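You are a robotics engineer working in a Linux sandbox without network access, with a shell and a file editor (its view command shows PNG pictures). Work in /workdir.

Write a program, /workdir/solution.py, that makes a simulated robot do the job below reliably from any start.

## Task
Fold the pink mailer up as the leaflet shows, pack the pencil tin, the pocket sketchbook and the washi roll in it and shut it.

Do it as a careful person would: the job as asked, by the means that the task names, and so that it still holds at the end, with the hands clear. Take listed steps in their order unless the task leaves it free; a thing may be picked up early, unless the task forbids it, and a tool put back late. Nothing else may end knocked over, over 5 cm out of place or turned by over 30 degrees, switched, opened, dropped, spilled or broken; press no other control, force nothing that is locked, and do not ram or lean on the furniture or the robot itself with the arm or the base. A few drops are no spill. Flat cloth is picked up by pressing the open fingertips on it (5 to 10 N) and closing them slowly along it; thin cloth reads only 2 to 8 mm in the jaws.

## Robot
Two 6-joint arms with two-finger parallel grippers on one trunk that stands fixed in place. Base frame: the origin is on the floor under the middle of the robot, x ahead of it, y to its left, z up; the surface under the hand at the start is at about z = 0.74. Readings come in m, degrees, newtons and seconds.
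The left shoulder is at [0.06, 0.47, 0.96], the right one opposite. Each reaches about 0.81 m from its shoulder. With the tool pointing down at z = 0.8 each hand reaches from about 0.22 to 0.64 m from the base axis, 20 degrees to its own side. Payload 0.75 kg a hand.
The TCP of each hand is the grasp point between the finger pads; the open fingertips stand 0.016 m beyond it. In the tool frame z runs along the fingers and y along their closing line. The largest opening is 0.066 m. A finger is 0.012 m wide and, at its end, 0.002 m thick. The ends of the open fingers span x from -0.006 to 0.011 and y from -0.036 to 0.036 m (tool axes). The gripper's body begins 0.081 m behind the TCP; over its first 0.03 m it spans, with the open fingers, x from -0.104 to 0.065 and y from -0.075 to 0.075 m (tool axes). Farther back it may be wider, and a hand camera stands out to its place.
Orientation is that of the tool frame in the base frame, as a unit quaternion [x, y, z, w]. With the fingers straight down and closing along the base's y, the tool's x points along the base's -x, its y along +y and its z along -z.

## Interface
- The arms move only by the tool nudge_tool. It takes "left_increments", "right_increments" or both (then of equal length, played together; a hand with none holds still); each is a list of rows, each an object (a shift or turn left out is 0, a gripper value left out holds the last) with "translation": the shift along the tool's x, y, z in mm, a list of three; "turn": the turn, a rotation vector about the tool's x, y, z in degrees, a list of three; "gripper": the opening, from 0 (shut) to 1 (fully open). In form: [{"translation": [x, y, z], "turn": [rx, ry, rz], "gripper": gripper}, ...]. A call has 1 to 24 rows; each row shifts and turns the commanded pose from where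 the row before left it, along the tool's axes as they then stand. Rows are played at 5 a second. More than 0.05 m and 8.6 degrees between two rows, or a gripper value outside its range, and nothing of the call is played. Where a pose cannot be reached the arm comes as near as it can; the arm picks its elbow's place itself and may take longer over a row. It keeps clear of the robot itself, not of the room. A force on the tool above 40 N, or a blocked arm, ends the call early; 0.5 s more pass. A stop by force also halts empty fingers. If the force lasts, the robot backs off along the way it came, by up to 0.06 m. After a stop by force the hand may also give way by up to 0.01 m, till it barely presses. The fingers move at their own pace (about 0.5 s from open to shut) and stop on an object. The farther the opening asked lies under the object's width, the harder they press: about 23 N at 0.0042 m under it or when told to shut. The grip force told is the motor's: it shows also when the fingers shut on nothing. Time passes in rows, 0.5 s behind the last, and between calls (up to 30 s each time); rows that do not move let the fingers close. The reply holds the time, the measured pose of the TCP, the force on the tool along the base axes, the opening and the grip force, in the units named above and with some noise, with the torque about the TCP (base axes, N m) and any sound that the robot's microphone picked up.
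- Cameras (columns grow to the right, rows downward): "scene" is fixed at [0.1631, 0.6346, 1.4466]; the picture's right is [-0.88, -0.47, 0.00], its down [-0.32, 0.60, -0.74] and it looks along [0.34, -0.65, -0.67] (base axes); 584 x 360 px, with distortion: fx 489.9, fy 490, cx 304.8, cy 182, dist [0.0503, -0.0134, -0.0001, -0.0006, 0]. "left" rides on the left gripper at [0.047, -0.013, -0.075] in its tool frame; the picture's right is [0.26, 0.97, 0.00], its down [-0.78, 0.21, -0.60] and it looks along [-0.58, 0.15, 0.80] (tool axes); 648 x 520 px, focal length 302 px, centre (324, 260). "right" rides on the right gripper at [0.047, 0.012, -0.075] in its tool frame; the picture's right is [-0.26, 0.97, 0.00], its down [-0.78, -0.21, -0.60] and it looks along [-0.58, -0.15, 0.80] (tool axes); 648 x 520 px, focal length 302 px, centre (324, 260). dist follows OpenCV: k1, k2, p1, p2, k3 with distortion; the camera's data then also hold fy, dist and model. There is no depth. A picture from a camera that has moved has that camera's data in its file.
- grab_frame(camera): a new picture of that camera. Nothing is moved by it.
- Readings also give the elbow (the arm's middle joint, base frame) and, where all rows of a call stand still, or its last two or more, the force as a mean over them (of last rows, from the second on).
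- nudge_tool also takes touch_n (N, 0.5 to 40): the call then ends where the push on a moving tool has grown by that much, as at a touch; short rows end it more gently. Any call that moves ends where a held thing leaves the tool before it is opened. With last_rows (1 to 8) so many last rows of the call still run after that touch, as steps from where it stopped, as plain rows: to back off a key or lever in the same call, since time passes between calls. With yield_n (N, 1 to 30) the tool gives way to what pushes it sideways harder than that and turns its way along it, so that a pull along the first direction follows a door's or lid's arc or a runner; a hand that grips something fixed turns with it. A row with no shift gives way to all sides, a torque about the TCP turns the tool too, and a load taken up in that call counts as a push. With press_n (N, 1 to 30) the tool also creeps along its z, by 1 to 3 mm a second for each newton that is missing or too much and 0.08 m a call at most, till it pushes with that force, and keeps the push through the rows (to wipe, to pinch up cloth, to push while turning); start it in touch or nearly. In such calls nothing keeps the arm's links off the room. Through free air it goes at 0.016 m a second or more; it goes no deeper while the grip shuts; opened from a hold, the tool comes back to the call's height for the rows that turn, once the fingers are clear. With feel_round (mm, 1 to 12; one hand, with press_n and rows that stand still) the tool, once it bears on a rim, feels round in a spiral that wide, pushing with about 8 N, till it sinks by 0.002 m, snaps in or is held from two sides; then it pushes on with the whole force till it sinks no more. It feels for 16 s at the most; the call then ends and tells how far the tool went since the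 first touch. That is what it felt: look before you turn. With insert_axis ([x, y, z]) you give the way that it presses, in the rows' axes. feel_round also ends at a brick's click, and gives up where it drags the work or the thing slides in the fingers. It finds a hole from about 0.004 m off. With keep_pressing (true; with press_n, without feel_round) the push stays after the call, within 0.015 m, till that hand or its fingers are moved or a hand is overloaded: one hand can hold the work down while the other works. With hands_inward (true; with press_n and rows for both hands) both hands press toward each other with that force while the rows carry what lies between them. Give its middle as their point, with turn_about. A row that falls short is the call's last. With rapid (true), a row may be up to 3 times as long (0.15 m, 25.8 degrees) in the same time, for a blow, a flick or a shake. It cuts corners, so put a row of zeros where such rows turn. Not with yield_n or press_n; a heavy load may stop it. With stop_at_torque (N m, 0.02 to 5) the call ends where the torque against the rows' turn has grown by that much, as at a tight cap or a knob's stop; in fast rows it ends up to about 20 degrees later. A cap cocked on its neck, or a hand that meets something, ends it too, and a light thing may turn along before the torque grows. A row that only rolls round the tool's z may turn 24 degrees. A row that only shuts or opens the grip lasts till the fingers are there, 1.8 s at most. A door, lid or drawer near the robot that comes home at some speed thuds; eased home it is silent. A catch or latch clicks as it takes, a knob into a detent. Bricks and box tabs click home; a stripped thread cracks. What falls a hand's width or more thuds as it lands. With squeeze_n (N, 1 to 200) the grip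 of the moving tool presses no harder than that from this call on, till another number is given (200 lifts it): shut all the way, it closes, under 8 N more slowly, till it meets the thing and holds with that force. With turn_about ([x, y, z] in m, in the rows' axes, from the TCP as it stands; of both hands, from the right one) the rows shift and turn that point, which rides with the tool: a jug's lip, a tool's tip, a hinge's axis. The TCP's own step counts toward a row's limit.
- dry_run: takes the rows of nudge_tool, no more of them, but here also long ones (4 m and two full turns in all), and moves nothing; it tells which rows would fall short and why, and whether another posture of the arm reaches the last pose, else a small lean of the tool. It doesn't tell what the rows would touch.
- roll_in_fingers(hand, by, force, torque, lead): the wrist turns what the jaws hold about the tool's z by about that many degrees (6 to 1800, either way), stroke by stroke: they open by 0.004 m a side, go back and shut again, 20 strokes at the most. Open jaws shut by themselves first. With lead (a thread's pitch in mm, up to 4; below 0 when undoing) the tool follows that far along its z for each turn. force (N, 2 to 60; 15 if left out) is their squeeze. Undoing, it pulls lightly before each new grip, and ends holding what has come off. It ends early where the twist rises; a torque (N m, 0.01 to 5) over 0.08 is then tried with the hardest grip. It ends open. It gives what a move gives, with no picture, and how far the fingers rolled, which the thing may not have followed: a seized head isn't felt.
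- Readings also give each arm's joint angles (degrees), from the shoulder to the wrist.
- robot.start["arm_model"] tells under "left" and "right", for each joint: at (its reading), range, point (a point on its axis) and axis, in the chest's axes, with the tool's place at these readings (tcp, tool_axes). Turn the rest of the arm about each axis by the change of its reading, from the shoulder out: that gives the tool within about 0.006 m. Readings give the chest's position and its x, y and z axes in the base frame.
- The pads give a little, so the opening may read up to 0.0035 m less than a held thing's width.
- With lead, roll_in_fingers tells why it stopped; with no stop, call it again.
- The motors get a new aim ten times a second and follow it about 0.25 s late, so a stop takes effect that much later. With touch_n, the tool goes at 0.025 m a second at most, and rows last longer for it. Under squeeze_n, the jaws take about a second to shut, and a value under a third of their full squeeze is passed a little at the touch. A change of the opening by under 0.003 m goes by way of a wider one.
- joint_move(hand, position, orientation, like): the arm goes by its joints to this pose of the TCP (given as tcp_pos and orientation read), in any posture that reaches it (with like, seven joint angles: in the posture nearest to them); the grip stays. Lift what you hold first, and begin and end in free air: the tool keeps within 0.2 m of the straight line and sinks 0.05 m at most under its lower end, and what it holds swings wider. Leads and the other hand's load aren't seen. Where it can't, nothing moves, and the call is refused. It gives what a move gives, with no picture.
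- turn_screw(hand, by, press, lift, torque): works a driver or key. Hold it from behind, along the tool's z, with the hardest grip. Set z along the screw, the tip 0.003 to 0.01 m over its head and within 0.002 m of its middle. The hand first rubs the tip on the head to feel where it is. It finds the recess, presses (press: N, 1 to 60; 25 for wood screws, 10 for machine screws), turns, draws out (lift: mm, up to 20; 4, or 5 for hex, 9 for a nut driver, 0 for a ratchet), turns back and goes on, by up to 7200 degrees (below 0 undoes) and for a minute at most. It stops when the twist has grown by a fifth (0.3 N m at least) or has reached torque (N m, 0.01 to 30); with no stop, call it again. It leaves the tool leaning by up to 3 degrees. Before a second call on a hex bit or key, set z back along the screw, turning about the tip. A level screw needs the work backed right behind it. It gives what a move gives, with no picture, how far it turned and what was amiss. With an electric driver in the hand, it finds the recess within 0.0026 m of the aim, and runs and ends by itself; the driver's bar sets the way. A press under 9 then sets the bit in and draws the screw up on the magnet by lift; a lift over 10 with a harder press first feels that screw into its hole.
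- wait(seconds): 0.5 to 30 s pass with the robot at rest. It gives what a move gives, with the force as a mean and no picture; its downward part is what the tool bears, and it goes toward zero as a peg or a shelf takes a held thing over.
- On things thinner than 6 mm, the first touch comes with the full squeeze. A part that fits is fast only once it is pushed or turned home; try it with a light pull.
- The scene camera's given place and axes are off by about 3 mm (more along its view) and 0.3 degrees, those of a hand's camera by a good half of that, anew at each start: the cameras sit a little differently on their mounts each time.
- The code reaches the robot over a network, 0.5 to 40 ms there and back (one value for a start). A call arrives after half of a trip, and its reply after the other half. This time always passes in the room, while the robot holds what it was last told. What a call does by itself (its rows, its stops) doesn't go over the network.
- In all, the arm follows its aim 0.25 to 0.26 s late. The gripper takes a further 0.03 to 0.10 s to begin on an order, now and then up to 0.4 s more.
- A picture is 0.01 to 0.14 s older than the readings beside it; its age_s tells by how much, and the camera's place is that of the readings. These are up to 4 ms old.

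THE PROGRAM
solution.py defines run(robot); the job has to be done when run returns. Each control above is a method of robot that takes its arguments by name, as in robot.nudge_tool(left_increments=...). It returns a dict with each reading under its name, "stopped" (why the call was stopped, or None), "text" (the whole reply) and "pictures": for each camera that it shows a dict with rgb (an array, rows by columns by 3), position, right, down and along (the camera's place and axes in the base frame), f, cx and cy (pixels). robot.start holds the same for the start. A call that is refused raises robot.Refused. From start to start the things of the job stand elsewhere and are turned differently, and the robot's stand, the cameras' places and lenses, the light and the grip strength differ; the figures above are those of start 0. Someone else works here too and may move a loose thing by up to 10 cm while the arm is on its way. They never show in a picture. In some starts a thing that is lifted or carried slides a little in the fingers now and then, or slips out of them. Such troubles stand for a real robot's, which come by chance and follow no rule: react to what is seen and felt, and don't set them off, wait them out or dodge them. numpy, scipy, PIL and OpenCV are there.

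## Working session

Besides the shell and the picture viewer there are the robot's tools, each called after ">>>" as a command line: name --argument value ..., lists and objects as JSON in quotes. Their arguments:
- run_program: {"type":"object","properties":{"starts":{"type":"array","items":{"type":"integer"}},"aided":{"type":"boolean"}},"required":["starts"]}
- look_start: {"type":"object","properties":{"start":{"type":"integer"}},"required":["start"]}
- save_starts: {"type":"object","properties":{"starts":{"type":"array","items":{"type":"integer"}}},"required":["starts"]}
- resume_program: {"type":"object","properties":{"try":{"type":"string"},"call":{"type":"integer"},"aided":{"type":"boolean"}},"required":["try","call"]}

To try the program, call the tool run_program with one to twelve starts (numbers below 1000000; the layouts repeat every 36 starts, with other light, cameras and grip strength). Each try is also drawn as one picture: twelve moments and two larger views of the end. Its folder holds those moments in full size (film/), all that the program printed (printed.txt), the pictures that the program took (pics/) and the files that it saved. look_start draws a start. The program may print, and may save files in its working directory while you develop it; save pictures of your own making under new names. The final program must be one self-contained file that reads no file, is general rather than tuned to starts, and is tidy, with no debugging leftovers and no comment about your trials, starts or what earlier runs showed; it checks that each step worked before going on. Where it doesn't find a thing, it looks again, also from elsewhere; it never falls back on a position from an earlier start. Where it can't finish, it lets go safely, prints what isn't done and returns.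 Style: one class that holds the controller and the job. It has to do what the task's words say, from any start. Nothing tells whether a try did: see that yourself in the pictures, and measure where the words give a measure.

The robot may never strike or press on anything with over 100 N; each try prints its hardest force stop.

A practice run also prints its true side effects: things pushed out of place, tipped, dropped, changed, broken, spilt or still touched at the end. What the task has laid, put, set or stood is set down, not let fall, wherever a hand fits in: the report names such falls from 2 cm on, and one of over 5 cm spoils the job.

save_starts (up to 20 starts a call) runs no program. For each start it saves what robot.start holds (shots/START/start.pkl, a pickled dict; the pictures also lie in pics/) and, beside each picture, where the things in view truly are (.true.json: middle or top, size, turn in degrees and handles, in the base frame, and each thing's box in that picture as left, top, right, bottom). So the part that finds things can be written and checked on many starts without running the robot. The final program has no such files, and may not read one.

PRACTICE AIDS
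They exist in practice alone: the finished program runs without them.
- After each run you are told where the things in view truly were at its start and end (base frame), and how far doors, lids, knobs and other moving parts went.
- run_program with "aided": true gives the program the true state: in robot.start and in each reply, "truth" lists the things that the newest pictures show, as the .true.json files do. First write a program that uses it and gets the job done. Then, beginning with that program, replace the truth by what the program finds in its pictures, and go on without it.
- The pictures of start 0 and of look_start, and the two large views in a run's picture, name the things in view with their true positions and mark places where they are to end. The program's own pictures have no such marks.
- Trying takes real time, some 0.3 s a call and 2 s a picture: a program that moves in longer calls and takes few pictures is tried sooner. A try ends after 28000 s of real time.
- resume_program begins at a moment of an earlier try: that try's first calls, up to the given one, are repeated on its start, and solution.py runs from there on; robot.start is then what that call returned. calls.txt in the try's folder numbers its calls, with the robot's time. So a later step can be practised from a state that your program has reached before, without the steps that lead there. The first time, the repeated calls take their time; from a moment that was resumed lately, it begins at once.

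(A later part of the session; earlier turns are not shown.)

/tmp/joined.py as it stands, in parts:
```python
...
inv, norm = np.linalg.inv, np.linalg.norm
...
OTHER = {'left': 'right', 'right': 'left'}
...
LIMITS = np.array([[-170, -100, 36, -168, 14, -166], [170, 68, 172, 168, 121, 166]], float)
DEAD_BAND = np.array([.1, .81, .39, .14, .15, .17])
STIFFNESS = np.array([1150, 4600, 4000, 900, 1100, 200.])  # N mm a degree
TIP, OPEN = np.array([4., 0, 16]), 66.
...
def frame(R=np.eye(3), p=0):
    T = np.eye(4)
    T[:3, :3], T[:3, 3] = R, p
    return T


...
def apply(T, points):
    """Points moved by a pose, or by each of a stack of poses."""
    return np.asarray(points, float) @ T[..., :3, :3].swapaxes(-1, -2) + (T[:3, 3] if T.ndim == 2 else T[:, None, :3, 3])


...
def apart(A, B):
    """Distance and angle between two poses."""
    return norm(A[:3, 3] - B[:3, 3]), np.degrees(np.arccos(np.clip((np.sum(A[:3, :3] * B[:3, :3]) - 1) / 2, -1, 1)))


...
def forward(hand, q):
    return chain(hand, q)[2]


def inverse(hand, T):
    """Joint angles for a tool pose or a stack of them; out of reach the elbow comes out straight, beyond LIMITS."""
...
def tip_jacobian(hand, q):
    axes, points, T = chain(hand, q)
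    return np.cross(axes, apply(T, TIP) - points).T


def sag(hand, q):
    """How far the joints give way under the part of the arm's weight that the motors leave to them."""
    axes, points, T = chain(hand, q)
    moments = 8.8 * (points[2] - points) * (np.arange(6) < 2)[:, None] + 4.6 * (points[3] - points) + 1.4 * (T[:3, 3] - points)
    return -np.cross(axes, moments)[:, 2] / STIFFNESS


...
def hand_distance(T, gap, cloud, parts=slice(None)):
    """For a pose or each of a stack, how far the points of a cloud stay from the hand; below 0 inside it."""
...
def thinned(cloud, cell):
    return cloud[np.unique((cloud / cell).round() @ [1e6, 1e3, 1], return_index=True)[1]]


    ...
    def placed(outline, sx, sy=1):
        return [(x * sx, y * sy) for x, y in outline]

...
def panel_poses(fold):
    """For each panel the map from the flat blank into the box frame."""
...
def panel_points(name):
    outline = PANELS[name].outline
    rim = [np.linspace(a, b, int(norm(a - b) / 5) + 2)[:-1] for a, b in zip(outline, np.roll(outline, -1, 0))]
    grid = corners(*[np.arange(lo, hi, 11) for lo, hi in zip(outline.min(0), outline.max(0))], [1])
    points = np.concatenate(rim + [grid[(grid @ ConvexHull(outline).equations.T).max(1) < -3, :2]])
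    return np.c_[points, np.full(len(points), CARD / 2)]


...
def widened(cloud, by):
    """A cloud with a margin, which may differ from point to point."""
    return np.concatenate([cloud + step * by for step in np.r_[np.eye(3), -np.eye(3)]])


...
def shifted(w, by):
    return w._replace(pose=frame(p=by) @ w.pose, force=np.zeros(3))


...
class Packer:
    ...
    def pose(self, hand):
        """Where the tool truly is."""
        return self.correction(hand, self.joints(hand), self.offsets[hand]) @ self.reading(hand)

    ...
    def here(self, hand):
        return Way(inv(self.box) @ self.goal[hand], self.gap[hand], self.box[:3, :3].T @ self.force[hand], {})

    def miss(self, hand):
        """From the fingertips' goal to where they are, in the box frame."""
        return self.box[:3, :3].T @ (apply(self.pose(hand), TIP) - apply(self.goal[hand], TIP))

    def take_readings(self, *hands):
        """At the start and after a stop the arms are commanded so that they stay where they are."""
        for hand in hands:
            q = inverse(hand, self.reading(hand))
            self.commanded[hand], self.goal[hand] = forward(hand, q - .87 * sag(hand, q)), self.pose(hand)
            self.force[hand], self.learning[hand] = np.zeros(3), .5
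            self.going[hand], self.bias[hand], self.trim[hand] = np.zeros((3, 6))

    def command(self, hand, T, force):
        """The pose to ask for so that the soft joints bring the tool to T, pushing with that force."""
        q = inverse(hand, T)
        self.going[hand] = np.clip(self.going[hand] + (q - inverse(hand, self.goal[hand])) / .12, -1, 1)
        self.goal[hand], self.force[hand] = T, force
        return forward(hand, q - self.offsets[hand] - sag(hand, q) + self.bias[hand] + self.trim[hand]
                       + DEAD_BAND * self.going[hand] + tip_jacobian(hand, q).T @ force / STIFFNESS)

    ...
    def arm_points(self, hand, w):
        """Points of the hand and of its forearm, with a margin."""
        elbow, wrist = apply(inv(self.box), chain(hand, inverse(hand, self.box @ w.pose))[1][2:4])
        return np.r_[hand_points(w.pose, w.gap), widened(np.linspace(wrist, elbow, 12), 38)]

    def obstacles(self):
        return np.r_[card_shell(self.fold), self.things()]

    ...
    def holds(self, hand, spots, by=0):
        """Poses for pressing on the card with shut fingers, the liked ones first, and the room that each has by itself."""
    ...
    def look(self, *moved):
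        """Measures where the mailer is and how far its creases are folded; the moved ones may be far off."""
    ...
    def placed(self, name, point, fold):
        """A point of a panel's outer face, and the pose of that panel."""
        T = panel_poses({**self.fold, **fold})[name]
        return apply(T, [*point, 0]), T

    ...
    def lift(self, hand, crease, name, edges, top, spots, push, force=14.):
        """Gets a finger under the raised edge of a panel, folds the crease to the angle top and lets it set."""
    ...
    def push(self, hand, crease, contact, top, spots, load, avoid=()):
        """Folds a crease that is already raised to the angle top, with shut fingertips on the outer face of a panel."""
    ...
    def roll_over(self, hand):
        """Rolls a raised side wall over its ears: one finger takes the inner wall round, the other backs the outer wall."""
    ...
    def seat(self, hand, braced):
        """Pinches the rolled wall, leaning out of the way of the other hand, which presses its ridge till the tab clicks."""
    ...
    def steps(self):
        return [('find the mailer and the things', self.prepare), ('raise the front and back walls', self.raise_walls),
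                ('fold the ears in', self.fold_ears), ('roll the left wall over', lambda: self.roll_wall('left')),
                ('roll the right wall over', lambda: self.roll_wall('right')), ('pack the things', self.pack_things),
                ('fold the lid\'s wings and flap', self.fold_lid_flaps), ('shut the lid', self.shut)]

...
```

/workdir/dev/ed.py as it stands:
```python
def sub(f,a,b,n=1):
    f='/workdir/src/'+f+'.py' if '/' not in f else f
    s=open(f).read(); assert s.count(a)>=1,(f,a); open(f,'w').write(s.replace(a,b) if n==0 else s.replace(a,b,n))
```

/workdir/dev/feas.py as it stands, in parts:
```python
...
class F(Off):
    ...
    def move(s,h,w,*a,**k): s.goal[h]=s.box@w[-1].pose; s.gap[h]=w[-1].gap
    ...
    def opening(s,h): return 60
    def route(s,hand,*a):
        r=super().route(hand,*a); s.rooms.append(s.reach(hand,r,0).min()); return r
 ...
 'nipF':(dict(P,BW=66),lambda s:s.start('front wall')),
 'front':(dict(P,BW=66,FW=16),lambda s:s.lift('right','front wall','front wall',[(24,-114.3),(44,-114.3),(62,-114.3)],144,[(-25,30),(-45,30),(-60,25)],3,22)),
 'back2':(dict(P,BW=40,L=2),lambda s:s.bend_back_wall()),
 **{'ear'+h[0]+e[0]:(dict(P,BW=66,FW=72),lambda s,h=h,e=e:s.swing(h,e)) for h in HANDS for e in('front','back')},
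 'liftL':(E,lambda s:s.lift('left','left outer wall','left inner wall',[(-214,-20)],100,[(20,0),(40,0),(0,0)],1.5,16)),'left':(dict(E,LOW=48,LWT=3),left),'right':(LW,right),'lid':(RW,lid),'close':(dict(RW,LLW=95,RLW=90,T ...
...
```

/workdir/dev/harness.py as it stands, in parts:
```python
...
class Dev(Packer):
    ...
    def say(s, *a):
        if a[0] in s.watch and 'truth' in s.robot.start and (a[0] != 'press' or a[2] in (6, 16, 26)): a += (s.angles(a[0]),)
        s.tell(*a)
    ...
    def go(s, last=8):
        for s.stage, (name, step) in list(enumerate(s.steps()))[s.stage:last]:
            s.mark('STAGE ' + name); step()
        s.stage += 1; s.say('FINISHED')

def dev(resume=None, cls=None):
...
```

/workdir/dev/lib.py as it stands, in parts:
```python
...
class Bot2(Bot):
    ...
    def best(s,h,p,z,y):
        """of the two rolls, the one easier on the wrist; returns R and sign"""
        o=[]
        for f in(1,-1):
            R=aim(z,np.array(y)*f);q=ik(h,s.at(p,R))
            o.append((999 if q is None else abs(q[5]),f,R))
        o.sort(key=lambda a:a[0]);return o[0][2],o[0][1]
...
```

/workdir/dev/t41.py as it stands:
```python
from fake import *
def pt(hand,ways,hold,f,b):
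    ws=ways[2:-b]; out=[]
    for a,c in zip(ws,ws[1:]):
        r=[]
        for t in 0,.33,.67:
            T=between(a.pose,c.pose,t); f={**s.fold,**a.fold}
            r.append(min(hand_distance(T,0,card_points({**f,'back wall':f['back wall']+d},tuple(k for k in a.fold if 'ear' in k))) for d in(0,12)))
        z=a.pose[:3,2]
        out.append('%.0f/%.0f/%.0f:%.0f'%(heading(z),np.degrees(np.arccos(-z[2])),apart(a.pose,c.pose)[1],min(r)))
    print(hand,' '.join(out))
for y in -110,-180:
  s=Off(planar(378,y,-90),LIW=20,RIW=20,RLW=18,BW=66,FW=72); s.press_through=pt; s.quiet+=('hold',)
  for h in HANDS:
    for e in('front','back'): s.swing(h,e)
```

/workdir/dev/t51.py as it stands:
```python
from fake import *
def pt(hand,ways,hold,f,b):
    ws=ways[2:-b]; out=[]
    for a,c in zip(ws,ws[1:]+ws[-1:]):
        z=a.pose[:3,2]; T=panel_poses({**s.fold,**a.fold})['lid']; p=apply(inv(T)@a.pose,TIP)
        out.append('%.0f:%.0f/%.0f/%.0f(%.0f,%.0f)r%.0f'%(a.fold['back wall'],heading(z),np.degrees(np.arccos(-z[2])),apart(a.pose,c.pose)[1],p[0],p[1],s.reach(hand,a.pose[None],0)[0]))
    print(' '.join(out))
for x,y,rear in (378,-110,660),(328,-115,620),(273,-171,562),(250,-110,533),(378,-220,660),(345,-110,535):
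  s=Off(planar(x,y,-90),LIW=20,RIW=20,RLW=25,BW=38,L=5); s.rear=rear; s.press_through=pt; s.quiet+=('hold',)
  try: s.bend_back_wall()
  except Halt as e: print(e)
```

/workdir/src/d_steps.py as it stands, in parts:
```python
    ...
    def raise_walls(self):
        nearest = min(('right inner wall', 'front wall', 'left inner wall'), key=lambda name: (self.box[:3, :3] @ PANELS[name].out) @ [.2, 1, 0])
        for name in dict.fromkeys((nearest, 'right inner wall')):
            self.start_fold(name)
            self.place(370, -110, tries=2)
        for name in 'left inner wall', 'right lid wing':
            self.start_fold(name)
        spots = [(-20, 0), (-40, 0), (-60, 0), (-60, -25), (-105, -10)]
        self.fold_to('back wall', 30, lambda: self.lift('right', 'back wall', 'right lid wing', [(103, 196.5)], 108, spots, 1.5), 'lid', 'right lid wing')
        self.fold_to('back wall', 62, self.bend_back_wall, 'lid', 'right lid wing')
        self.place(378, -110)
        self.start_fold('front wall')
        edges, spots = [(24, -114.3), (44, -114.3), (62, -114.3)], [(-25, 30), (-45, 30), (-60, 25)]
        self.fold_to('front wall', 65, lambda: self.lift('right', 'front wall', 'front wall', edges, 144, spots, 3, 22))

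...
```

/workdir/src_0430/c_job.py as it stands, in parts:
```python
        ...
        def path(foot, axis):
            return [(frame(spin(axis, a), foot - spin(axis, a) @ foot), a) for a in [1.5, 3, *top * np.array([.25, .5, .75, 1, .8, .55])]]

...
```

```bash
cd /workdir; ./o 097_start3 119 128 | cut -c1-200; echo; ./o 097_start8 172 196 | cut -c1-220 | grep -v travel; echo; ./o 097_start29 161 182 | cut -c1-250 | grep -v travel
```

```text
119 LOOK 945/980 (299,-126,-91) d(3,-8,-4) BW=35 L=11 RLW=30 err -1.3 0.1 -0.2
119 MARK folding the back wall 254s
119 hold 6 [-122. -10. 6.6] [64.3 0. -76.6]
119 tool [-82.1 -36.6 -43.8]
119 travel left 23 14 9
120 . l 11 F [3.1 -4.1 -2. ] ask [0. 0. 0.] tip [-148.4 -11.5 77.5] miss [-0.8 -1.5 0.4] gap 0.2 bias [-0. 0.1 -0. ]
121 . l 3 F [-0.9 3.7 2.8] ask [0. 0. 0.] tip [-128.3 -10.3 14.2] miss [-2.9 -0.3 -1.8] gap 0.2 bias [-0. 0.1 -0.1]
122 . l 1 F [-2.3 3.5 2.3] ask [0. 0. 0.] tip [-125. -10.2 14.9] miss [0.4 -0.2 -1.1] gap 0.2 bias [-0. 0.1 -0.1]
123 . l 4 F [-1.7 3. 13.1] ask [0. 0. -8.] tip [-122.4 -9.4 5. ] miss [-0.4 0.6 -1.6] gap 0.2 bias [-0. 0.1 -0.1]
124 . l 1 F [-3.2 5.5 30.5] ask [0. 0. -22.] tip [-122.4 -9.3 4.7] miss [-0.4 0.7 -1.9] gap 0.2 bias [-0. 0.1 -0.1]
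124 travel right 16 14 20
125 . r 21 F [-5.2 -0.8 2.2] ask [0. 0. 0.] tip [135.2 164.4 109.8] miss [-1.4 0.2 0.1] gap 0.2 bias [-0. 0.1 -0.1]
126 . r 2 F [1.2 0.1 1.8] ask [0. 0. 0.] tip [107.3 151.5 94.4] miss [-0.6 0.1 0. ] gap 0.2 bias [-0. 0.1 -0.1]
127 STOP row 17 (left hand): the force on the tool passed its limit at 50 N (the re
127 . r 23 F [-1.6 -1.8 0.8] ask [-0.7 0. -1.9] tip [85.6 40.7 84. ] miss [29.6 63.2 37.1] gap 0.2 bias [-0. 0.1 -0.1]
127 TROUBLE stopped in row 17 (left hand): the force
128 . l 3 F [1.3 -2.5 -4.7] ask [0. 0. 0.] tip [-124.2 -8.6 13.8] miss [-2.4 -2.8 -4.3] gap 0.2 bias [0. 0. 0.]

172 LOOK 855/905 (378,-179,-89) d(-1,-1,0) FW=14 err 0.6 -0.2 0.3
172 MARK folding the front wall 344s
172 plan right -2.5 hold [-60. 25. 4.5] [39.3 10.5 -91.4]
172 tool [0. 13.9 -99. ]
173 . l 24 F [-6.6 9.3 0.8] ask [0. 0. 0.] tip [-80. 23.1 94.7] miss [-4.9 2.1 16.8] gap 7.6 bias [-0.1 -0.2 0.1]
174 . l 4 F [-5.3 8.3 1. ] ask [0. 0. 0.] tip [-75.6 23.7 79.4] miss [-0.6 2.7 1.5] gap 0.0 bias [-0.1 -0.2 0.1]
175 . l 3 F [-6.4 9.2 2.2] ask [0. 0. 0.] tip [-62.1 24.7 15.6] miss [-0.1 0.2 1.3] gap 0.0 bias [-0.1 -0.2 0.1]
176 . l 4 F [-3.7 8.1 9.6] ask [0. 0. -8.] tip [-61.7 25.1 4. ] miss [-1.7 0.1 -0.5] gap 0.0 bias [-0.1 -0.2 0.1]
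177 NOTE left hand out of reach, approached as far as the arm can: row 1 (row 1: joint 2 at its end (1 is at the shoulder); short by 0.019 m and 2.0 degrees)
177 . l 1 F [4.2 -6.9 16. ] ask [0. 0. -22.] tip [-62.1 25.1 3.9] miss [-2.1 0.1 -0.6] gap 0.0 bias [-0.1 -0.2 0.1]
177 TROUBLE the left arm fell short
178 . l 3 F [5.6 -9.7 15.3] ask [0. 0. 0.] tip [-60.4 22.8 6.7] miss [1.7 -2.2 2.8] gap 12.2 bias [0. 0. 0.]
179 . l 8 F [5.5 -9.9 -3.4] ask [0. 0. 0.] tip [-87.8 13.5 31.7] miss [-11.4 -7.6 -40.6] gap 13.7 bias [0. 0. 0.]
180 . l 6 F [2.8 -9.1 -0.7] ask [0. 0. 0.] tip [-102.5 -48.6 174.6] miss [0.5 -2.2 -36. ] gap 66.1 bias [0. 0. 0.]
181 . r 2 F [1. 0.5 0. ] ask [0. 0. 0.] tip [83.6 -47. 221.4] miss [0.4 0.1 1.3] gap 65.7 bias [0.2 0.2 -0.3]
184 LOOK 780/844 (369,-160,-89) d(-19,-9,1) FW=14 err 0.5 0.2 0.0
184 MARK folding the front wall 365s
184 plan right -0.4 hold [-60. 25. 7.1] [74.3 0. -66.9]
184 tool [0. 13.9 -99. ]
185 . l 21 F [0.3 1.6 2.1] ask [0. 0. 0.] tip [-100.5 22.2 48.7] miss [-10. -2.8 -27. ] gap 0.0 bias [-0.1 -0.3 -0.1]
186 . l 3 F [-2.7 3. 12.6] ask [0. 0. 0.] tip [-70.3 25.4 6.5] miss [-6.2 0.4 -9.8] gap 0.0 bias [-0. -0.2 -0.5]
187 . l 1 F [-5.7 9. 16.7] ask [0. 0. 0.] tip [-66.3 24.8 6. ] miss [-2.2 -0.2 -10.2] gap 0.0 bias [-0. -0.2 -0.5]
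188 . l 4 F [-6.1 11.4 29.1] ask [0. 0. -8.] tip [-60.9 27.8 5.8] miss [-0.9 2.8 -1.3] gap 0.0 bias [-0. -0.2 -0.5]
189 . l 1 F [-3.2 7.4 30.1] ask [0. 0. -9.2] tip [-60.9 27.8 5.8] miss [-0.9 2.8 -1.3] gap 0.0 bias [-0. -0.2 -0.5]
190 . r 15 F [-2.4 -3.4 1.5] ask [0. 0. 0.] tip [24.5 -86.3 54.2] miss [0.5 -0.2 0.3] gap 65.7 bias [0.2 0.2 -0.3]
191 . r 2 F [0.3 0.8 2.2] ask [0. 0. 0.] tip [23.7 -86.6 10.5] miss [-0.3 -0.5 1.6] gap 65.7 bias [0.2 0.3 -0.3]
192 . r 1 F [-1.5 -2. 1.4] ask [0. 0. 0.] tip [22.8 -86.6 7.9] miss [-1.2 -0.4 -1.1] gap 65.7 bias [0.2 0.3 -0.3]
193 . r 1 F [2.2 2.7 -2.9] ask [0. 0. 0.] tip [22.4 -86. 9.8] miss [-1.6 0.1 0.9] gap 65.7 bias [0.2 0.3 -0.3]
194 . r 15 F [-2.6 -2.9 1.8] ask [1.8 0. -2.4] tip [27.6 7.8 33.3] miss [3.6 3.2 -1.6] gap 30.5 bias [0.2 0.3 -0.3]
194 pressed [3.6 3.2 -1.6] [-0.4 3.1 -1.3]
195 . r 9 F [0.8 0. -3.5] ask [0. 0. 0.] tip [23.8 -52.3 98.4] miss [-0.2 0.6 -0.1] gap 50.6 bias [0.2 0.3 -0.3]
196 . l 3 F [1.9 -4.4 6.4] ask [0. 0. 0.] tip [-60.5 24.6 6.2] miss [-0.3 -3.5 -9.6] gap 0.0 bias [-0. -0.2 -0.5]

161 LOOK 863/959 (382,-112,-90) d(3,4,0) FW=1 err -0.7 0.2 -0.2
161 MARK folding the front wall 333s
161 nip right 3.1 [-64.2 5.1 -76.5]
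162 . r 16 F [0.4 1.4 1.4] ask [0. 0. 0.] tip [29.3 -84.6 47.5] miss [0.4 -1.7 -2.5] gap 66.0 bias [0.1 -0. -0. ]
163 . r 2 F [-1.6 -2. 2.9] ask [0. 0. 0.] tip [29.8 -83.6 9.8] miss [0.8 -0.7 -1.2] gap 66.0 bias [0. -0.1 -0. ]
164 . r 3 F [-4.9 -8.1 22.3] ask [0. 0. -8.] tip [29.3 -83. 5.4] miss [0.4 -0.2 0.5] gap 66.0 bias [0. -0.1 -0. ]
165 . r 1 F [-4.9 -7.2 25.3] ask [0. 0. -13.8] tip [29.4 -83. 5.4] miss [0.5 -0.1 0.5] gap 66.0 bias [0. -0.1 -0. ]
166 . r 6 F [-7.7 -7.3 26.2] ask [0. 0. -13.8] tip [28.9 -82.9 5.3] miss [-0.1 -2. 0.3] gap 62.9 bias [0. -0.1 -0. ]
166 closed 13.8 62.9 [-0.1 -2. 0.3] 1.6 2.9
167 . r 15 F [0.7 2.2 11.3] ask [0. 0. -13.8] tip [28.2 -80.3 19.2] miss [-0.8 -2.2 0.3] gap 59.8 bias [0. -0.1 -0. ]
167 carried 13.8 59.8 [-0.8 -2.2 0.3]
168 NOTE right hand out of reach, approached as far as the arm can: row 1 (row 1: the arm can't take that pose from this posture; short by 0.0 m and 3.0 degrees)
168 . r 4 F [0. -0.2 0.8] ask [0. 0. 0.] tip [26.9 -82.1 20.5] miss [-2.1 -3.9 1.6] gap 66.0 bias [0. -0.1 -0. ]
168 TROUBLE the right arm fell short
169 . r 3 F [-1.2 -0.3 8.9] ask [0. 0. 0.] tip [28.3 -80.8 19.3] miss [1.4 1.3 -1.2] gap 65.4 bias [0. 0. 0.]
170 . r 8 F [2.8 1.3 -3. ] ask [0. 0. 0.] tip [58.5 -69.9 75.5] miss [7.7 0.7 -9.8] gap 66.0 bias [0. 0. 0.]
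171 . l 2 F [-4.3 6.3 -0.9] ask [0. 0. 0.] tip [-101.6 -8.4 222. ] miss [-1.2 -0.2 -1. ] gap 65.6 bias [0. 0. -0.]
172 . r 8 F [0.8 1. -1.9] ask [0. 0. 0.] tip [100.5 -18.6 215.4] miss [7.7 0.9 -9. ] gap 66.0 bias [0. 0. 0.]
175 LOOK 804/902 (382,-114,-90) d(2,0,0) FW=16 err -1.2 0.6 -0.1
175 MARK folding the front wall 357s
175 plan right 1.7 hold [-45. 30. 4.4] [17.7 21.1 -96.1]
175 tool [-55.4 13.9 -82.1]
176 . l 23 F [-2.6 3. 1.4] ask [0. 0. 0.] tip [-50.1 23.3 81. ] miss [1.6 1.3 2.3] gap 0.0 bias [0.1 0. -0. ]
177 . l 3 F [-4.5 8. 0.8] ask [0. 0. 0.] tip [-46.5 28.8 15.5] miss [-0.6 -0.2 1.2] gap 0.0 bias [0.1 0. 0. ]
178 . l 4 F [-0.4 0.6 12. ] ask [0. 0. -8.] tip [-45. 30. 4.5] miss [0. -0. 0.1] gap 0.0 bias [0.1 0. 0. ]
179 . l 1 F [-0.2 0. 24.6] ask [0. 0. -22.] tip [-44.9 29.9 4.2] miss [0.1 -0.1 -0.2] gap 0.0 bias [0.1 0. 0. ]
180 . r 10 F [0.6 0.8 1.4] ask [0. 0. 0.] tip [69.3 -87.1 44.7] miss [4.8 -1.4 -9.5] gap 66.0 bias [0.4 -0.2 -0.4]
181 STOP row 3 (right hand): the force on the tool passed its limit at 40 N (the re
181 . r 3 F [1.2 1.4 1.7] ask [0. 0. 0.] tip [67.6 -86.9 7.9] miss [3.1 -1.2 -1.3] gap 65.8 bias [0.6 -0.5 -0.5]
181 TROUBLE stopped in row 3 (right hand): the force
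182 . l 3 F [3.6 -5.2 -1.7] ask [0. 0. 0.] tip [-45.4 29.3 11.1] miss [-0.3 -0.7 -3.6] gap 0.0 bias [0. 0. 0.]
```

```bash
cd /workdir/dev; python - <<'E'
from ed import sub
# 1 commands stay within the joints' ranges; resync in free air
sub('b_motion',"""        return forward(hand, q - self.offsets[hand] - sag(hand, q) + self.bias[hand] + self.trim[hand]
                       + DEAD_BAND * self.going[hand] + tip_jacobian(hand, q).T @ force / STIFFNESS)
""","""        asked = (q - self.offsets[hand] - sag(hand, q) + self.bias[hand] + self.trim[hand]
                 + DEAD_BAND * self.going[hand] + tip_jacobian(hand, q).T @ force / STIFFNESS)
        return forward(hand, np.clip(asked, LIMITS[0] + .4, LIMITS[1] - .4))

    def recover(self, hand):
        \"\"\"If a hand in free air is far from its goal, the command was cut short: goes on from where the hand is.\"\"\"
        lost = norm(self.miss(hand)) > 9 or apart(self.pose(hand), self.goal[hand])[1] > 2.5
        if lost:
            self.say('RECOVER', hand, self.miss(hand), apart(self.pose(hand), self.goal[hand])[1])
            self.goal[hand] = self.pose(hand)
            self.commanded[hand] = self.command(hand, self.goal[hand], np.zeros(3))
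        return lost
""")
sub('b_motion',"""            if 'out of reach' in self.now['text']:
                self.take_readings(hand)
                raise""","""            if 'out of reach' in self.now['text']:
                raise""")
sub('b_motion',"""        start = self.here(hand)
        cloud = np.r_[self.obstacles()""","""        self.recover(hand)
        start = self.here(hand)
        cloud = np.r_[self.obstacles()""")
sub('b_motion',"""        self.move(hand, best[1], 200, rest=1)
""","""        self.move(hand, best[1], 200, rest=1)
        if self.recover(hand):
            self.move(hand, [to], rest=1)
""")
# 2 holds
sub('b_motion',"""    def holds(self, hand, spots, by=0):""","""    def holds(self, hand, spots):""")
sub('b_motion',"""        room = np.full(len(poses), 10.)
        for moved in poses, poses @ frame(p=-70 * Z), frame(p=by) @ poses:
""","""        room = 3 * (LIMITS[1, 1] - 3 - inverse(hand, self.box @ poses)[:, 1])
        for moved in poses, poses @ frame(p=-70 * Z):
""")
sub('d_steps',"[(-25, 30), (-45, 30), (-60, 25)]","[(-25, 30), (-45, 30), (-60, 25), (-100, 20)]")
# 3 soft avoid
sub('b_motion',"def route(self, hand, contacts, others):","def route(self, hand, contacts, others, avoid):")
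sub('b_motion',"""            costs, last = steps.min(1) + 8 * np.exp(-room / 4) - 2 * poses[:, :3, 2] @ T[:3, 2], q
""","""            costs, last = steps.min(1) + 8 * np.exp(-room / 4) - 2 * poses[:, :3, 2] @ T[:3, 2], q
            costs += np.maximum(0, 8 - hand_distance(poses, 0, avoid)) * (1 if i < len(contacts) * .6 else .2)
""")
sub('c_job',"spots, load, avoid=()):","spots, load, avoid=np.zeros((0, 3))):")
sub('c_job',"thinned(np.concatenate([widened(self.arm_points(OTHER[hand], hold), 8), *avoid]), 12)","thinned(widened(self.arm_points(OTHER[hand], hold), 8), 12)")
sub('c_job',"self.route(hand, contacts, others)","self.route(hand, contacts, others, avoid)")
sub('c_job',"""(0, 8, 2, -6)),
                                        'lid': self.fold['lid'] + np.interp(a, (0, 16, 80, 115), (0, 25, 25, 0)) * (end == 'back')}

        wing = [apply(panel_poses({**self.fold, 'back wall': self.fold['back wall'] + a})['lid'], panel_points(f'{hand} lid wing'))
                for a in range(-36, 9, 11)]
        self.push(hand, name, contact, 164, [(-10 * s, 0), (-25 * s, 0), (-45 * s, 0)], 1.5, wing)
""","""(0, 8, 2, -6))}

        wing = f'{hand} lid wing'
        swept = [apply(panel_poses({**self.fold, 'back wall': self.fold['back wall'] + a})[wing], panel_points(wing)) for a in range(-35, 26, 10)]
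        self.push(hand, name, contact, 164, [(-10 * s, 0), (-25 * s, 0), (-45 * s, 0)], 1.5, thinned(np.concatenate(swept), 12))
""")
# 4 brace
sub('c_job',"""        def stroke(tilt, finger):
            def at(t, force):
                fold = {name: self.fold[name] + (91 - self.fold[name]) * t for name in ('front wall', 'back wall', *ears)}
                front, back = [self.placed(ear, (116 * s, y), fold)[0] for ear, y in zip(ears, (-102.8, 102.8))]
""","""        def points(x, fold):
            return [self.placed(ear, (x * s, end * (171.2 - .59 * x)), fold)[0] for ear, end in zip(ears, (-1, 1))]

        x = next((x for x in range(116, 126) if norm(np.subtract(*points(x, {}))[:2]) < OPEN + 5), 126)

        def stroke(tilt, finger):
            def at(t, force):
                fold = {name: self.fold[name] + (91 - self.fold[name]) * t for name in ('front wall', 'back wall', *ears)}
                front, back = points(x, fold)
""")
sub('c_job',"""    def rock(self):""","""    def tighten(self):
        \"\"\"Draws the ears on by what the walls still lack.\"\"\"
        w, (front, back) = self.here(self.holding), [np.clip(89 - self.fold[f'{end} wall'], 0, 10) * .85 for end in ('front', 'back')]
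        to = frame(p=[0, (front - back) / 2, -(front + back) / 2]) @ w.pose
        self.move(self.holding, [w._replace(pose=to, gap=max(0, w.gap - front - back))], 8, rest=2)
        self.say('braced', self.opening(self.holding), self.miss(self.holding))

    def rock(self):""")
sub('d_steps',"""                self.look('lid', 'front wall', 'back wall')
            self.roll_over(hand)
            self.seat(hand, first)
""","""                self.look('lid', 'front wall', 'back wall')
                self.tighten()
            ways = self.roll_over(hand)
            if not self.seat(hand, first):
                self.move(hand, ways[-1:], 30, rest=2, squeeze_n=200)
                self.move(hand, ways[::-1], 55)
                self.fold.update({outer: 51., top: 34., inner: 70.})
""")
sub('c_job',"""        self.say('rolled', self.opening(hand), self.miss(hand))
""","""        self.say('rolled', self.opening(hand), self.miss(hand))
        return [shifted(w, 0) for w in ways]
""")
sub('c_job',"for off in 0, -3, 3:","for off in 0, 1.5:")
sub('c_job',"""        self.move(hand, [pinch._replace(gap=26)], rest=2, squeeze_n=200)
        self.move(hand, [shifted(pinch, -60 * pinch.pose[:3, 2])._replace(gap=26)])
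        self.fold.update(zip(names, (90, 82, 98, 90, 90) if self.clicks > clicks else (55, 45, 58)))
""","""        if self.clicks > clicks:
            self.move(hand, [pinch._replace(gap=26)], rest=2, squeeze_n=200)
            self.move(hand, [shifted(pinch, -60 * pinch.pose[:3, 2])._replace(gap=26)])
            self.fold.update(zip(names, (90, 82, 98, 90, 90)))
        return self.clicks > clicks
""")
# 6 back wall
sub('c_job',"""np.interp(a, (45, 80, 105), stops) for stops in ((103, 62, 56), (184, 160, 138))]""","""np.interp(a, (40, 75, 95), stops) for stops in ((103, 62, 45), (184, 152, 128))]""")
sub('c_job',"148, [(-105, -10), (-122, -10), (-138, -10)], 2)","148, [(-135, -10), (-120, -10)], 3)")
E
cat > ../solution.py <<'E'
import sys; sys.path.insert(0,'/workdir/dev')
from harness import *
def job(s):
    spots = [(-20, 0), (-40, 0), (-60, 0), (-60, -25), (-105, -10)]
    s.lift('right', 'back wall', 'right lid wing', [(103, 196.5)], 108, spots, 1.5)
run=dev(('097_start3',101),Stepping)(job)
E
sed -i 's/def route(s,hand,\*a)/def route(s,hand,*a)/' feas.py; python t51.py | head -3; sed -i 's/RLW=18,BW=66,FW=72/RLW=27,BW=55,L=8,FW=62/' t41.py; python t41.py | head -4; cd ..; grep -h " tool " runs/097_start{20,29,25,8,3}/out.txt | awk '$1<125' 
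```

```text
38:-156/64/12(104,184)r9 54:-144/64/14(88,171)r8 69:-132/55/14(69,157)r10 85:-120/46/13(53,140)r12 101:-108/37/12(45,128)r15 117:-96/37/12(45,128)r14 132:-84/37/12(45,128)r13 148:-72/37/0(45,128)r11
38:-144/55/12(104,184)r16 54:-132/55/17(88,171)r16 69:-132/64/14(69,157)r15 85:-120/55/14(53,140)r17 101:-108/46/12(45,128)r19 117:-96/46/0(45,128)r18 132:-96/46/0(45,128)r19 148:-96/46/0(45,128)r19
38:-144/64/12(104,184)r23 54:-132/64/12(88,171)r23 69:-120/64/12(69,157)r19 85:-108/64/14(53,140)r16 101:-108/64/0(45,128)r16 117:-108/64/0(45,128)r14 132:-108/64/0(45,128)r12 148:-108/64/0(45,128)r10
left 24/46/77:20 12/46/31:14 -0/46/0:13 -0/46/0:13 0/46/0:18 -0/46/0:22 0/46/0:27 0/46/0:22 -0/46/0:16 0/46/0:10
left -24/46/25:-1 -0/37/37:6 -0/46/9:3 0/55/41:9 -0/46/0:18 0/46/11:17 -0/55/0:12 -0/55/0:4 0/55/12:2 12/55/0:-1
right 156/46/0:18 156/46/0:20 156/46/0:21 156/46/49:14 168/46/38:15 180/46/0:17 180/46/0:19 180/46/0:16 180/46/0:14 180/46/0:8
right -156/46/24:3 180/46/12:9 168/46/33:6 156/46/0:15 156/46/12:13 144/46/0:16 144/46/0:19 144/46/0:18 144/46/40:14 144/46/0:9
104 tool [  0.  -13.9 -99. ]
122 tool [-82.1 -36.6 -43.8]
99 tool [  0.  -13.9 -99. ]
117 tool [-82.1 -36.6 -43.8]
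94 tool [-19.3 -37.5 -90.7]
111 tool [-66.3 -48.1 -57.4]
109 tool [  0.  -37.5 -92.7]
101 tool [  0.  -37.5 -92.7]
119 tool [-82.1 -36.6 -43.8]Traceback (most recent call last):
  File "/workdir/dev/t41.py", line 15, in <module>
    for e in('front','back'): s.swing(h,e)
                              ~~~~~~~^^^^^
  File "/tmp/joined.py", line 1329, in swing
    self.push(hand, name, contact, 164, [(-10 * s, 0), (-25 * s, 0), (-45 * s, 0)], 1.5, thinned(np.concatenate(swept), 12))
    ~~~~~~~~~^^^^^^^^^^^^^^^^^^^^^^^^^^^^^^^^^^^^^^^^^^^^^^^^^^^^^^^^^^^^^^^^^^^^^^^^^^^^^^^^^^^^^^^^^^^^^^^^^^^^^^^^^^^^^^^
  File "/tmp/joined.py", line 1305, in push
    for pose, (_, T), (*_, fold) in zip(self.route(hand, contacts, others, avoid), places, contacts)]
                                        ~~~~~~~~~~^^^^^^^^^^^^^^^^^^^^^^^^^^^^^^^
  File "/tmp/joined.py", line 867, in route
    raise Halt(f'the {name} is out of reach')
RuntimeError: the left back ear is out of reach
```

>>> resume_program --try "097_start3" --call 101 --aided true

```text
start 3: the program ran to its end; ended at 230 s after 38 calls; force stops 0; side effects: parcel left side is still touched; picture: runs/098_start3/film.png
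truly, at the start (base frame, m): pink mailer middle [0.305, -0.163, 0.741], turned -70.0 degrees; pencil tin middle [0.482, 0.173, 0.754], turned -85.0 degrees; pink mailer inside top [0.309, -0.162, 0.743], turned -70.0 degrees; pocket sketchbook middle [0.328, 0.174, 0.754], turned -6.0 degrees; washi roll middle [0.406, 0.174, 0.754], turned -90.0 degrees; pink mailer back wall middle [0.384, -0.135, 0.741], turned to -0.0 degrees (shut 90.0, open 0.0); order board middle [0.406, 0.174, 0.745], turned -90.0 degrees; pink mailer left outer wall middle [0.267, -0.055, 0.741], turned to -0.0 degrees (shut 90.0, open 0.0); pink mailer left back ear middle [0.348, -0.039, 0.741], turned to 0.0 degrees (shut 90.0, open 0.0); pink mailer front wall middle [0.227, -0.191, 0.741], turned to 0.0 degrees (shut 90.0, open 0.0); pink mailer right back ear middle [0.417, -0.232, 0.741], turned to 0.0 degrees (shut 90.0, open 0.0); pink mailer right outer wall middle [0.344, -0.271, 0.741], turned to -0.0 degrees (shut 90.0, open 0.0); pink mailer left wall top middle [0.255, -0.022, 0.741], turned to -0.0 degrees (shut 90.0, open 0.0); pink mailer left front ear middle [0.194, -0.094, 0.741], turned to -0.0 degrees (shut 90.0, open 0.0); pink mailer lid middle [0.46, -0.108, 0.741], turned to -0.0 degrees (shut 90.0, open 0.0); pink mailer left lid wing middle [0.428, -0.018, 0.741], turned to 0.0 degrees (shut 90.0, open 0.0)
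truly, at the end (base frame, m): pink mailer middle [0.297, -0.13, 0.742], turned -91.0 degrees; pencil tin middle [0.482, 0.173, 0.754], turned -85.0 degrees; pink mailer inside top [0.301, -0.13, 0.743], turned -91.0 degrees; pocket sketchbook middle [0.328, 0.174, 0.754], turned -6.0 degrees; washi roll middle [0.406, 0.174, 0.754], turned -90.0 degrees; pink mailer left outer wall middle [0.3, -0.015, 0.741], turned to 0.1 degrees (shut 90.0, open 0.0); pink mailer left wall top middle [0.301, 0.02, 0.741], turned to 0.6 degrees (shut 90.0, open 0.0); pink mailer left inner wall middle [0.301, 0.053, 0.751], turned to 16.6 degrees (shut 90.0, open 0.0); pink mailer left front ear middle [0.218, -0.025, 0.742], turned to 1.4 degrees (shut 90.0, open 0.0); pink mailer left back ear middle [0.374, -0.029, 0.761], turned to 1.0 degrees (shut 90.0, open 0.0); pink mailer right lid wing middle [0.426, -0.226, 0.822], turned to 20.7 degrees (shut 90.0, open 0.0); pink mailer tuck flap middle [0.491, -0.134, 0.869], turned to -0.2 degrees (shut 90.0, open 0.0); pink mailer lid middle [0.434, -0.133, 0.816], turned to 3.8 degrees (shut 90.0, open 0.0); pink mailer front wall middle [0.215, -0.128, 0.742], turned to 0.3 degrees (shut 90.0, open 0.0); pink mailer back wall middle [0.373, -0.131, 0.762], turned to 39.2 degrees (shut 90.0, open 0.0); pink mailer left lid wing middle [0.436, -0.038, 0.815], turned to 0.3 degrees (shut 90.0, open 0.0)
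truly, parts that move: pink mailer back wall turns from 90 (shut) to 0 (open) degrees: -0 at the start, -0.4 to 91.8 on the way, 39.2 at the end; pink mailer left outer wall turns from 90 (shut) to 0 (open) degrees: -0 at the start, -0.1 to 3.7 on the way, 0.1 at the end; pink mailer left back ear turns from 90 (shut) to 0 (open) degrees: 0 at the start, 0 to 3.4 on the way, 1 at the end; pink mailer front wall turns from 90 (shut) to 0 (open) degrees: 0 at the start, 0 to 0.3 on the way, 0.3 at the end; pink mailer right back ear turns from 90 (shut) to 0 (open) degrees: 0 at the start, 0 to 0.4 on the way, 0.4 at the end; pink mailer right outer wall turns from 90 (shut) to 0 (open) degrees: -0 at the start, -0.1 to 3.2 on the way, 0.2 at the end; pink mailer left wall top turns from 90 (shut) to 0 (open) degrees: -0 at the start, -1 to 0.6 on the way, 0.6 at the end; pink mailer left front ear turns from 90 (shut) to 0 (open) degrees: -0 at the start, -0 to 3.5 on the way, 1.4 at the end
```

```bash
cd /workdir; ./o 098_start3 0 999| grep "W \|tool\|plan" | cut -c1-150
```

```text
101 plan right 1.6 hold [-105. -10. 6.2] [64.3 0. -76.6]
111 W {'BW': 0} 66 66 [-0.6 0.9 1.4] LOW=-0 LIW=17 | 2 1 0.3 t0
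113 W {'BW': 12} 66 66 [1.4 0.8 -1.2] BW=5 L=4 LIW=17 RLW=22 | 3 -1 -0.9 t1
115 W {'BW': 24} 66 66 [2.9 1.3 -1.2] BW=10 L=9 LFE=3 LIW=17 RLW=26 | 3 -4 -1.7 t3
117 W {'BW': 36} 66 66 [2.1 2.3 0.9] BW=18 L=12 LFE=4 LOW=4 LIW=17 RLW=33 | 4 -6 -2.6 t4
119 W {'BW': 48} 66 66 [2.7 3.8 0.8] BW=29 L=12 LFE=3 LIW=17 RLW=38 | 4 -7 -3.3 t3
121 W {'BW': 60} 61 62 [3.5 3.8 1.8] BW=42 L=13 LIW=17 RLW=40 | 4 -8 -3.2 t1
123 W {'BW': 72} 51 51 [3.9 4.8 2.9] BW=54 L=13 LOW=0 LIW=17 RLW=42 | 4 -8 -3.2 t0
125 W {'BW': 84} 40 40 [3.3 4.6 4.6] L=13 LOW=-0 LIW=17 RLW=41 | 4 -8 -3.0 t0
127 W {'BW': 96} 30 30 [1.4 5.6 6.9] BW=76 L=14 TF=-2 LOW=-0 LIW=17 RLW=44 | 4 -8 -3.0 t0
129 W {'BW': 108} 30 30 [0.4 0.1 0.4] BW=92 L=12 LOW=0 LIW=17 RLW=42 | 4 -8 -3.0 t0
131 W {'BW': 94} 31 30 [0.6 -0.9 -1.8] BW=83 L=8 LIW=17 RLW=28 | 4 -8 -3.0 t1
133 W {'BW': 80} 44 44 [-0.4 -1.2 -1.8] L=7 LFE=2 LIW=17 RLW=23 | 4 -8 -3.0 t2
135 W {'BW': 66} 56 57 [0.9 -0.8 -2.8] BW=57 L=6 LFE=2 LBE=2 LIW=17 RLW=21 | 4 -8 -3.5 t3
137 W {'BW': 52} 66 66 [1.5 -1. -1.9] BW=46 L=5 LFE=3 LBE=3 LIW=17 RLW=21 | 4 -8 -3.5 t3
139 W {'BW': 52} 66 66 [-2. -2.4 -2.5] BW=39 L=4 LOW=0 LIW=17 RLW=21 | 4 -8 -3.2 t0
```

```bash
cd /workdir/dev; sed -i "s/(dict(P,BW=66,FW=72),lambda s,h=h,e=e:s.swing(h,e))/(dict(P,BW=57 if h=='right' else 67,L=6,RLW=26,FW=62 if h=='right' else 72),lambda s,h=h,e=e:s.swing(h,e))/; s/\[(-25,30),(-45,30),(-60,25)\]/[(-25,30),(-45,30),(-60,25),(-100,20)]/" feas.py; python feas.py nipF,front,earlf,earrf,earlb,earrb,liftL "[(x,y,-90) for y in (-110,-150,-180,-220) for x in (378,365,352)]+[(365,-180,-80),(365,-180,-100),(365,-220,-80)]"
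```

```text
['nipF', 'front', 'earlf', 'earrf', 'earlb', 'earrb', 'liftL'] ['0.4', '2.2', '1.7', '1.8', '1.8', '2.3', '1.2']
378 -110 -90 : 4 | 5 | 6,7 | 6,5 | 6,7 | 6,7 | 5
365 -110 -90 : 4 | 5 | 6,12 | 6,11 | 6,7 | 6,7 | 5
352 -110 -90 : 3 | -5 | 6,9 | 6,7 | 6,7 | 6,6 | 5
378 -150 -90 : 4 | 5 | 6,7 | 6,5 | 6,7 | 6,6 | 5
365 -150 -90 : 4 | 5 | 6,10 | 6,11 | 6,7 | 6,4 | 5
352 -150 -90 : 3 | -5 | 6,8 | 6,7 | 6,6 | 6,3 | 5
378 -180 -90 : 5 | 5 | 6,8 | 6,5 | 6,2 | 6,3 | 5
365 -180 -90 : 5 | 5 | 6,8 | 6,11 | 6,5 | 6,2 | 5
352 -180 -90 : 3 | -5 | 6,8 | 6,7 | 6,4 | 6,1 | 5
378 -220 -90 : 6 | 5 | 6,6 | -2,5 | 6,-2 | -1,0 | 3
365 -220 -90 : 6 | 5 | 6,4 | -1,11 | 6,0 | -1,-1 | 5
352 -220 -90 : 3 | -5 | 6,6 | 3,7 | 6,2 | 3,-2 | 5
365 -180 -80 : 4 | 5 | 6,6 | 6,9 | 6,5 | 6,3 | 5
365 -180 -100 : 5 | 1 | 6,10 | 6,4 | 6,-2 | 6,0 | 5
365 -220 -80 : 4 | 5 | 6,5 | 3,8 | 6,4 | 3,-1 | -4
```

```bash
cd /workdir/dev; sed -i 's/self.place(378, -110)/self.place(373, -110)/' ../src/d_steps.py; cat > ../r <<'E'
#!/bin/bash
# r run call [code] : solution.py that resumes there
cat > /workdir/solution.py <<F
import sys; sys.path.insert(0,'/workdir/dev')
from harness import *
def job(s):
    ${3:-s.go(8)}
run=dev(('$1',$2)${4:+,$4})(job)
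F
E
chmod +x ../r; cat > ../f <<'E'
#!/bin/bash
# f run : short log
/workdir/o $1 | grep -v "MARK\|place \[\|carried\|slide " | sed 's/ err .* TILT/ TILT/; s/ err .*//; s/LOOK [0-9/]* //' | cut -c1-140
E
chmod +x ../f; cd ..; ./r 097_start20 288
```

```text
(no output)
```

>>> resume_program --try "097_start20" --call 288 --aided true

```text
start 20: the program ran to its end; ended at 771 s after 161 calls; force stops 0; side effects: none; picture: runs/099_start20/film.png
truly, at the start (base frame, m): pink mailer middle [0.368, -0.08, 0.741], turned -75.0 degrees; pencil tin middle [0.601, 0.235, 0.754], turned -80.0 degrees; pink mailer inside top [0.371, -0.079, 0.743], turned -75.0 degrees; pocket sketchbook middle [0.447, 0.221, 0.754], turned -1.0 degrees; washi roll middle [0.525, 0.228, 0.754], turned -85.0 degrees; pink mailer right outer wall middle [0.398, -0.191, 0.741], turned to -0.0 degrees (shut 90.0, open 0.0); pink mailer back wall middle [0.448, -0.058, 0.741], turned to -0.0 degrees (shut 90.0, open 0.0); pink mailer right back ear middle [0.473, -0.158, 0.741], turned to 0.0 degrees (shut 90.0, open 0.0); pink mailer front wall middle [0.288, -0.102, 0.741], turned to 0.0 degrees (shut 90.0, open 0.0); pink mailer right wall top middle [0.407, -0.225, 0.741], turned to -0.0 degrees (shut 90.0, open 0.0); pink mailer right front ear middle [0.316, -0.201, 0.741], turned to -0.0 degrees (shut 90.0, open 0.0); pink mailer right inner wall middle [0.416, -0.258, 0.741], turned to -0.0 degrees (shut 90.0, open 0.0); pink mailer lid middle [0.526, -0.037, 0.741], turned to -0.0 degrees (shut 90.0, open 0.0); pink mailer right lid wing middle [0.551, -0.129, 0.741], turned to 0.0 degrees (shut 90.0, open 0.0); pink mailer left back ear middle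 [0.419, 0.04, 0.741], turned to 0.0 degrees (shut 90.0, open 0.0); pink mailer left outer wall middle [0.337, 0.03, 0.741], turned to -0.0 degrees (shut 90.0, open 0.0)
truly, at the end (base frame, m): pink mailer middle [0.332, 0.059, 0.742], turned -105.0 degrees; pencil tin middle [0.601, 0.235, 0.754], turned -80.0 degrees; pink mailer inside top [0.336, 0.058, 0.743], turned -105.0 degrees; pocket sketchbook middle [0.447, 0.221, 0.754], turned -1.0 degrees; washi roll middle [0.525, 0.228, 0.754], turned -85.0 degrees; pink mailer left inner wall middle [0.363, 0.179, 0.815], turned to 56.0 degrees (shut 90.0, open 0.0); pink mailer right lid wing middle [0.433, -0.065, 0.814], turned to 18.2 degrees (shut 90.0, open 0.0); pink mailer left front ear middle [0.314, 0.148, 0.777], turned to 85.2 degrees (shut 90.0, open 0.0); pink mailer left back ear middle [0.397, 0.126, 0.779], turned to 84.4 degrees (shut 90.0, open 0.0); pink mailer left wall top middle [0.366, 0.189, 0.784], turned to 17.2 degrees (shut 90.0, open 0.0); pink mailer right inner wall middle [0.286, -0.118, 0.751], turned to 17.2 degrees (shut 90.0, open 0.0); pink mailer front wall middle [0.273, 0.074, 0.771], turned to 72.4 degrees (shut 90.0, open 0.0); pink mailer left outer wall middle [0.359, 0.163, 0.761], turned to 38.7 degrees (shut 90.0, open 0.0); pink mailer left lid wing middle [0.482, 0.118, 0.807], turned to 0.1 degrees (shut 90.0, open 0.0); pink mailer right back ear middle [0.356, -0.031, 0.779], turned to 87.5 degrees (shut 90.0, open 0.0); pink mailer lid middle [0.458, 0.026, 0.807], turned to -49.0 degrees (shut 90.0, open 0.0)
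truly, parts that move: pink mailer right outer wall turns from 90 (shut) to 0 (open) degrees: -0 at the start, -0.1 to 5.1 on the way, -0 at the end; pink mailer back wall turns from 90 (shut) to 0 (open) degrees: -0 at the start, -0.2 to 140.5 on the way, 61.2 at the end; pink mailer right back ear turns from 90 (shut) to 0 (open) degrees: 0 at the start, -7.1 to 167.8 on the way, 87.5 at the end; pink mailer front wall turns from 90 (shut) to 0 (open) degrees: 0 at the start, 0 to 140.4 on the way, 72.4 at the end; pink mailer right wall top turns from 90 (shut) to 0 (open) degrees: -0 at the start, -0.8 to 7.7 on the way, 0.3 at the end; pink mailer right front ear turns from 90 (shut) to 0 (open) degrees: -0 at the start, -11.1 to 172 on the way, 89.5 at the end; pink mailer right inner wall turns from 90 (shut) to 0 (open) degrees: -0 at the start, -0 to 33.3 on the way, 17.2 at the end; pink mailer lid turns from 90 (shut) to 0 (open) degrees: -0 at the start, -98.3 to 9.9 on the way, -49 at the end
```

```bash
cd /workdir; ./f 099_start20
```

```text
292 braced 5.2 [3.3 -0.3 -2.6] FW=93 BW=69 LFE=89
295 lid [-0. 1.3 3. ]
300 (339,-52,-90) d(2,-7,0) FW=93 BW=47 L=-1
302 braced 0.0 [3.4 3.9 -0.6] FW=93 BW=48 LIW=18 LFE=89
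308 rolled 25.5 [12.2 5.2 19.5] LWT=32 LIW=106 LOW=88 LBE=88 LFE=89 FW=72 BW=49
308 seat 8.0 [-80. 0. 35.] [0. 53. -84.8] [-76. 24. 68.5] [-55.7 -32.1 -76.6] [-83.1 21.5 51.3]
312 pinched 26.1 [7.4 6.3 15.7]
314 pinched 25.0 [7.1 6.2 15.3]
318 released 26.6 [7.2 5.8 13.7] LWT=31 LIW=109 LOW=88 LFE=89 LBE=88 FW=70
324 press 0 6 [-2. -4.2 -5.8] LWT=40 LIW=109 LOW=89 LBE=89 LFE=89 BW=55 FW=70
325 press 0 11 [-1.2 -4.8 -7.5]
330 press 1.5 6 [1.8 -2.7 -5.7] LIW=110 LWT=42 LOW=89 LFE=89 LBE=89 BW=56 FW=70
331 press 1.5 11 [2.8 -6.6 -12.7]
337 RECOVER left [-1.9 -10.9 -7.7] 1.6
338 RECOVER left [1.8 7.3 9.6] 1.7
343 (327,-83,-90) d(31,-13,0) FW=69 BW=57 LFE=86 LBE=83 LOW=52 LWT=1(!18) LIW=84(!68)
348 braced 5.9 [-1.2 2.1 -0. ] BW=91 FW=87
351 lid [2.3 -1.8 3.2]
356 (327,-82,-90) d(-1,1,-0) FW=89 BW=91 L=-53 LBE=84(!87) LIW=82(!68) RFE=94(!98) RBE=94
358 braced 6.4 [-3.6 2.1 -0.3] BW=91 FW=88 LIW=68 LBE=87
364 rolled 11.7 [21.5 1.5 37.3] LIW=75 LWT=38 LOW=85 LBE=89 LFE=135 BW=92 FW=89
364 seat 2.2 [-80. 8. 35.] [0. 71.9 -69.5] [-76. 36. 68.5] [-53. 0. -84.8] [-84.8 0. 53. ]
368 pinched 0.0 [16.4 1.1 30.7]
370 pinched 0.0 [14.8 1.4 29.2]
374 released 0.0 [14.5 1.6 28.9] LIW=100 LWT=22 LOW=78 LFE=92 LBE=87 FW=90 BW=85
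380 press 0 6 [1.5 -4.9 -7.9] LIW=104 LWT=20 LOW=80 LBE=88 LFE=89 BW=86 FW=90
386 press 1.5 6 [3.8 -5.3 -8. ] LIW=104 BW=81 LOW=86 LWT=32 LFE=89 LBE=89 FW=81
390 RECOVER left [-8.6 2.5 -9.4] 1.3
391 RECOVER left [1.8 -5.5 13.8] 1.3
396 (318,-45,-87) d(-38,-9,3) FW=87(!72) BW=77(!63) L=-58(!-50) LFE=91(!86) LBE=89(!84) LOW=54(!39) LWT=40(!20) LIW=60(!63) RLW=27 RIW=5(!17
401 (330,-8,-94) d(-36,13,-7) FW=72 BW=63 L=-50 LBE=85 LOW=38 LWT=29(!20) LIW=55(!63) RFE=92 RBE=89 RLW=18 RIW=15
407 braced 14.4 [-1.6 2.3 0.3] BW=91 FW=86
411 (330,-8,-94) d(-0,0,0) FW=86 BW=91 L=-50 LIW=55(!63)
413 braced 14.4 [-1.9 1.1 1.4] BW=91 FW=86 LIW=63
419 rolled 12.1 [23.6 3.6 36.3] LIW=79 LWT=34 LOW=84 LBE=89 LFE=141 BW=92 FW=90
419 seat 1.5 [-80. 8. 35.] [0. 71.9 -69.5] [-76. 36. 68.5] [-53. 0. -84.8] [-84.8 0. 53. ]
423 pinched 0.1 [25.7 2.2 28.8]
425 pinched 0.1 [25.6 2. 28.1]
429 released 0.1 [25.2 1.8 27.5] LIW=92 LWT=24 LOW=84 LFE=128 LBE=87 FW=91 BW=64
434 press 0 6 [1.2 -5.5 -9.6] LIW=104 LWT=20 LOW=84 LFE=108 LBE=86 BW=64 FW=92
439 press 1.5 6 [4.5 -3.7 -9.3] LIW=103 BW=63 LOW=87 LWT=35 LFE=89 LBE=88 FW=80
443 RECOVER left [-6. 0.5 -8.8] 1.1
444 RECOVER left [5.8 -2.8 8.6] 1.3
449 (330,56,-104) d(-64,-4,-10) FW=72 BW=62 LFE=98(!85) LBE=89(!84) LOW=27(!39) LWT=85(!17) LIW=30(!56) RFE=82 RBE=91(!88) RIW=8(!17)
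449 HALT locking the left wall: it did not hold
```

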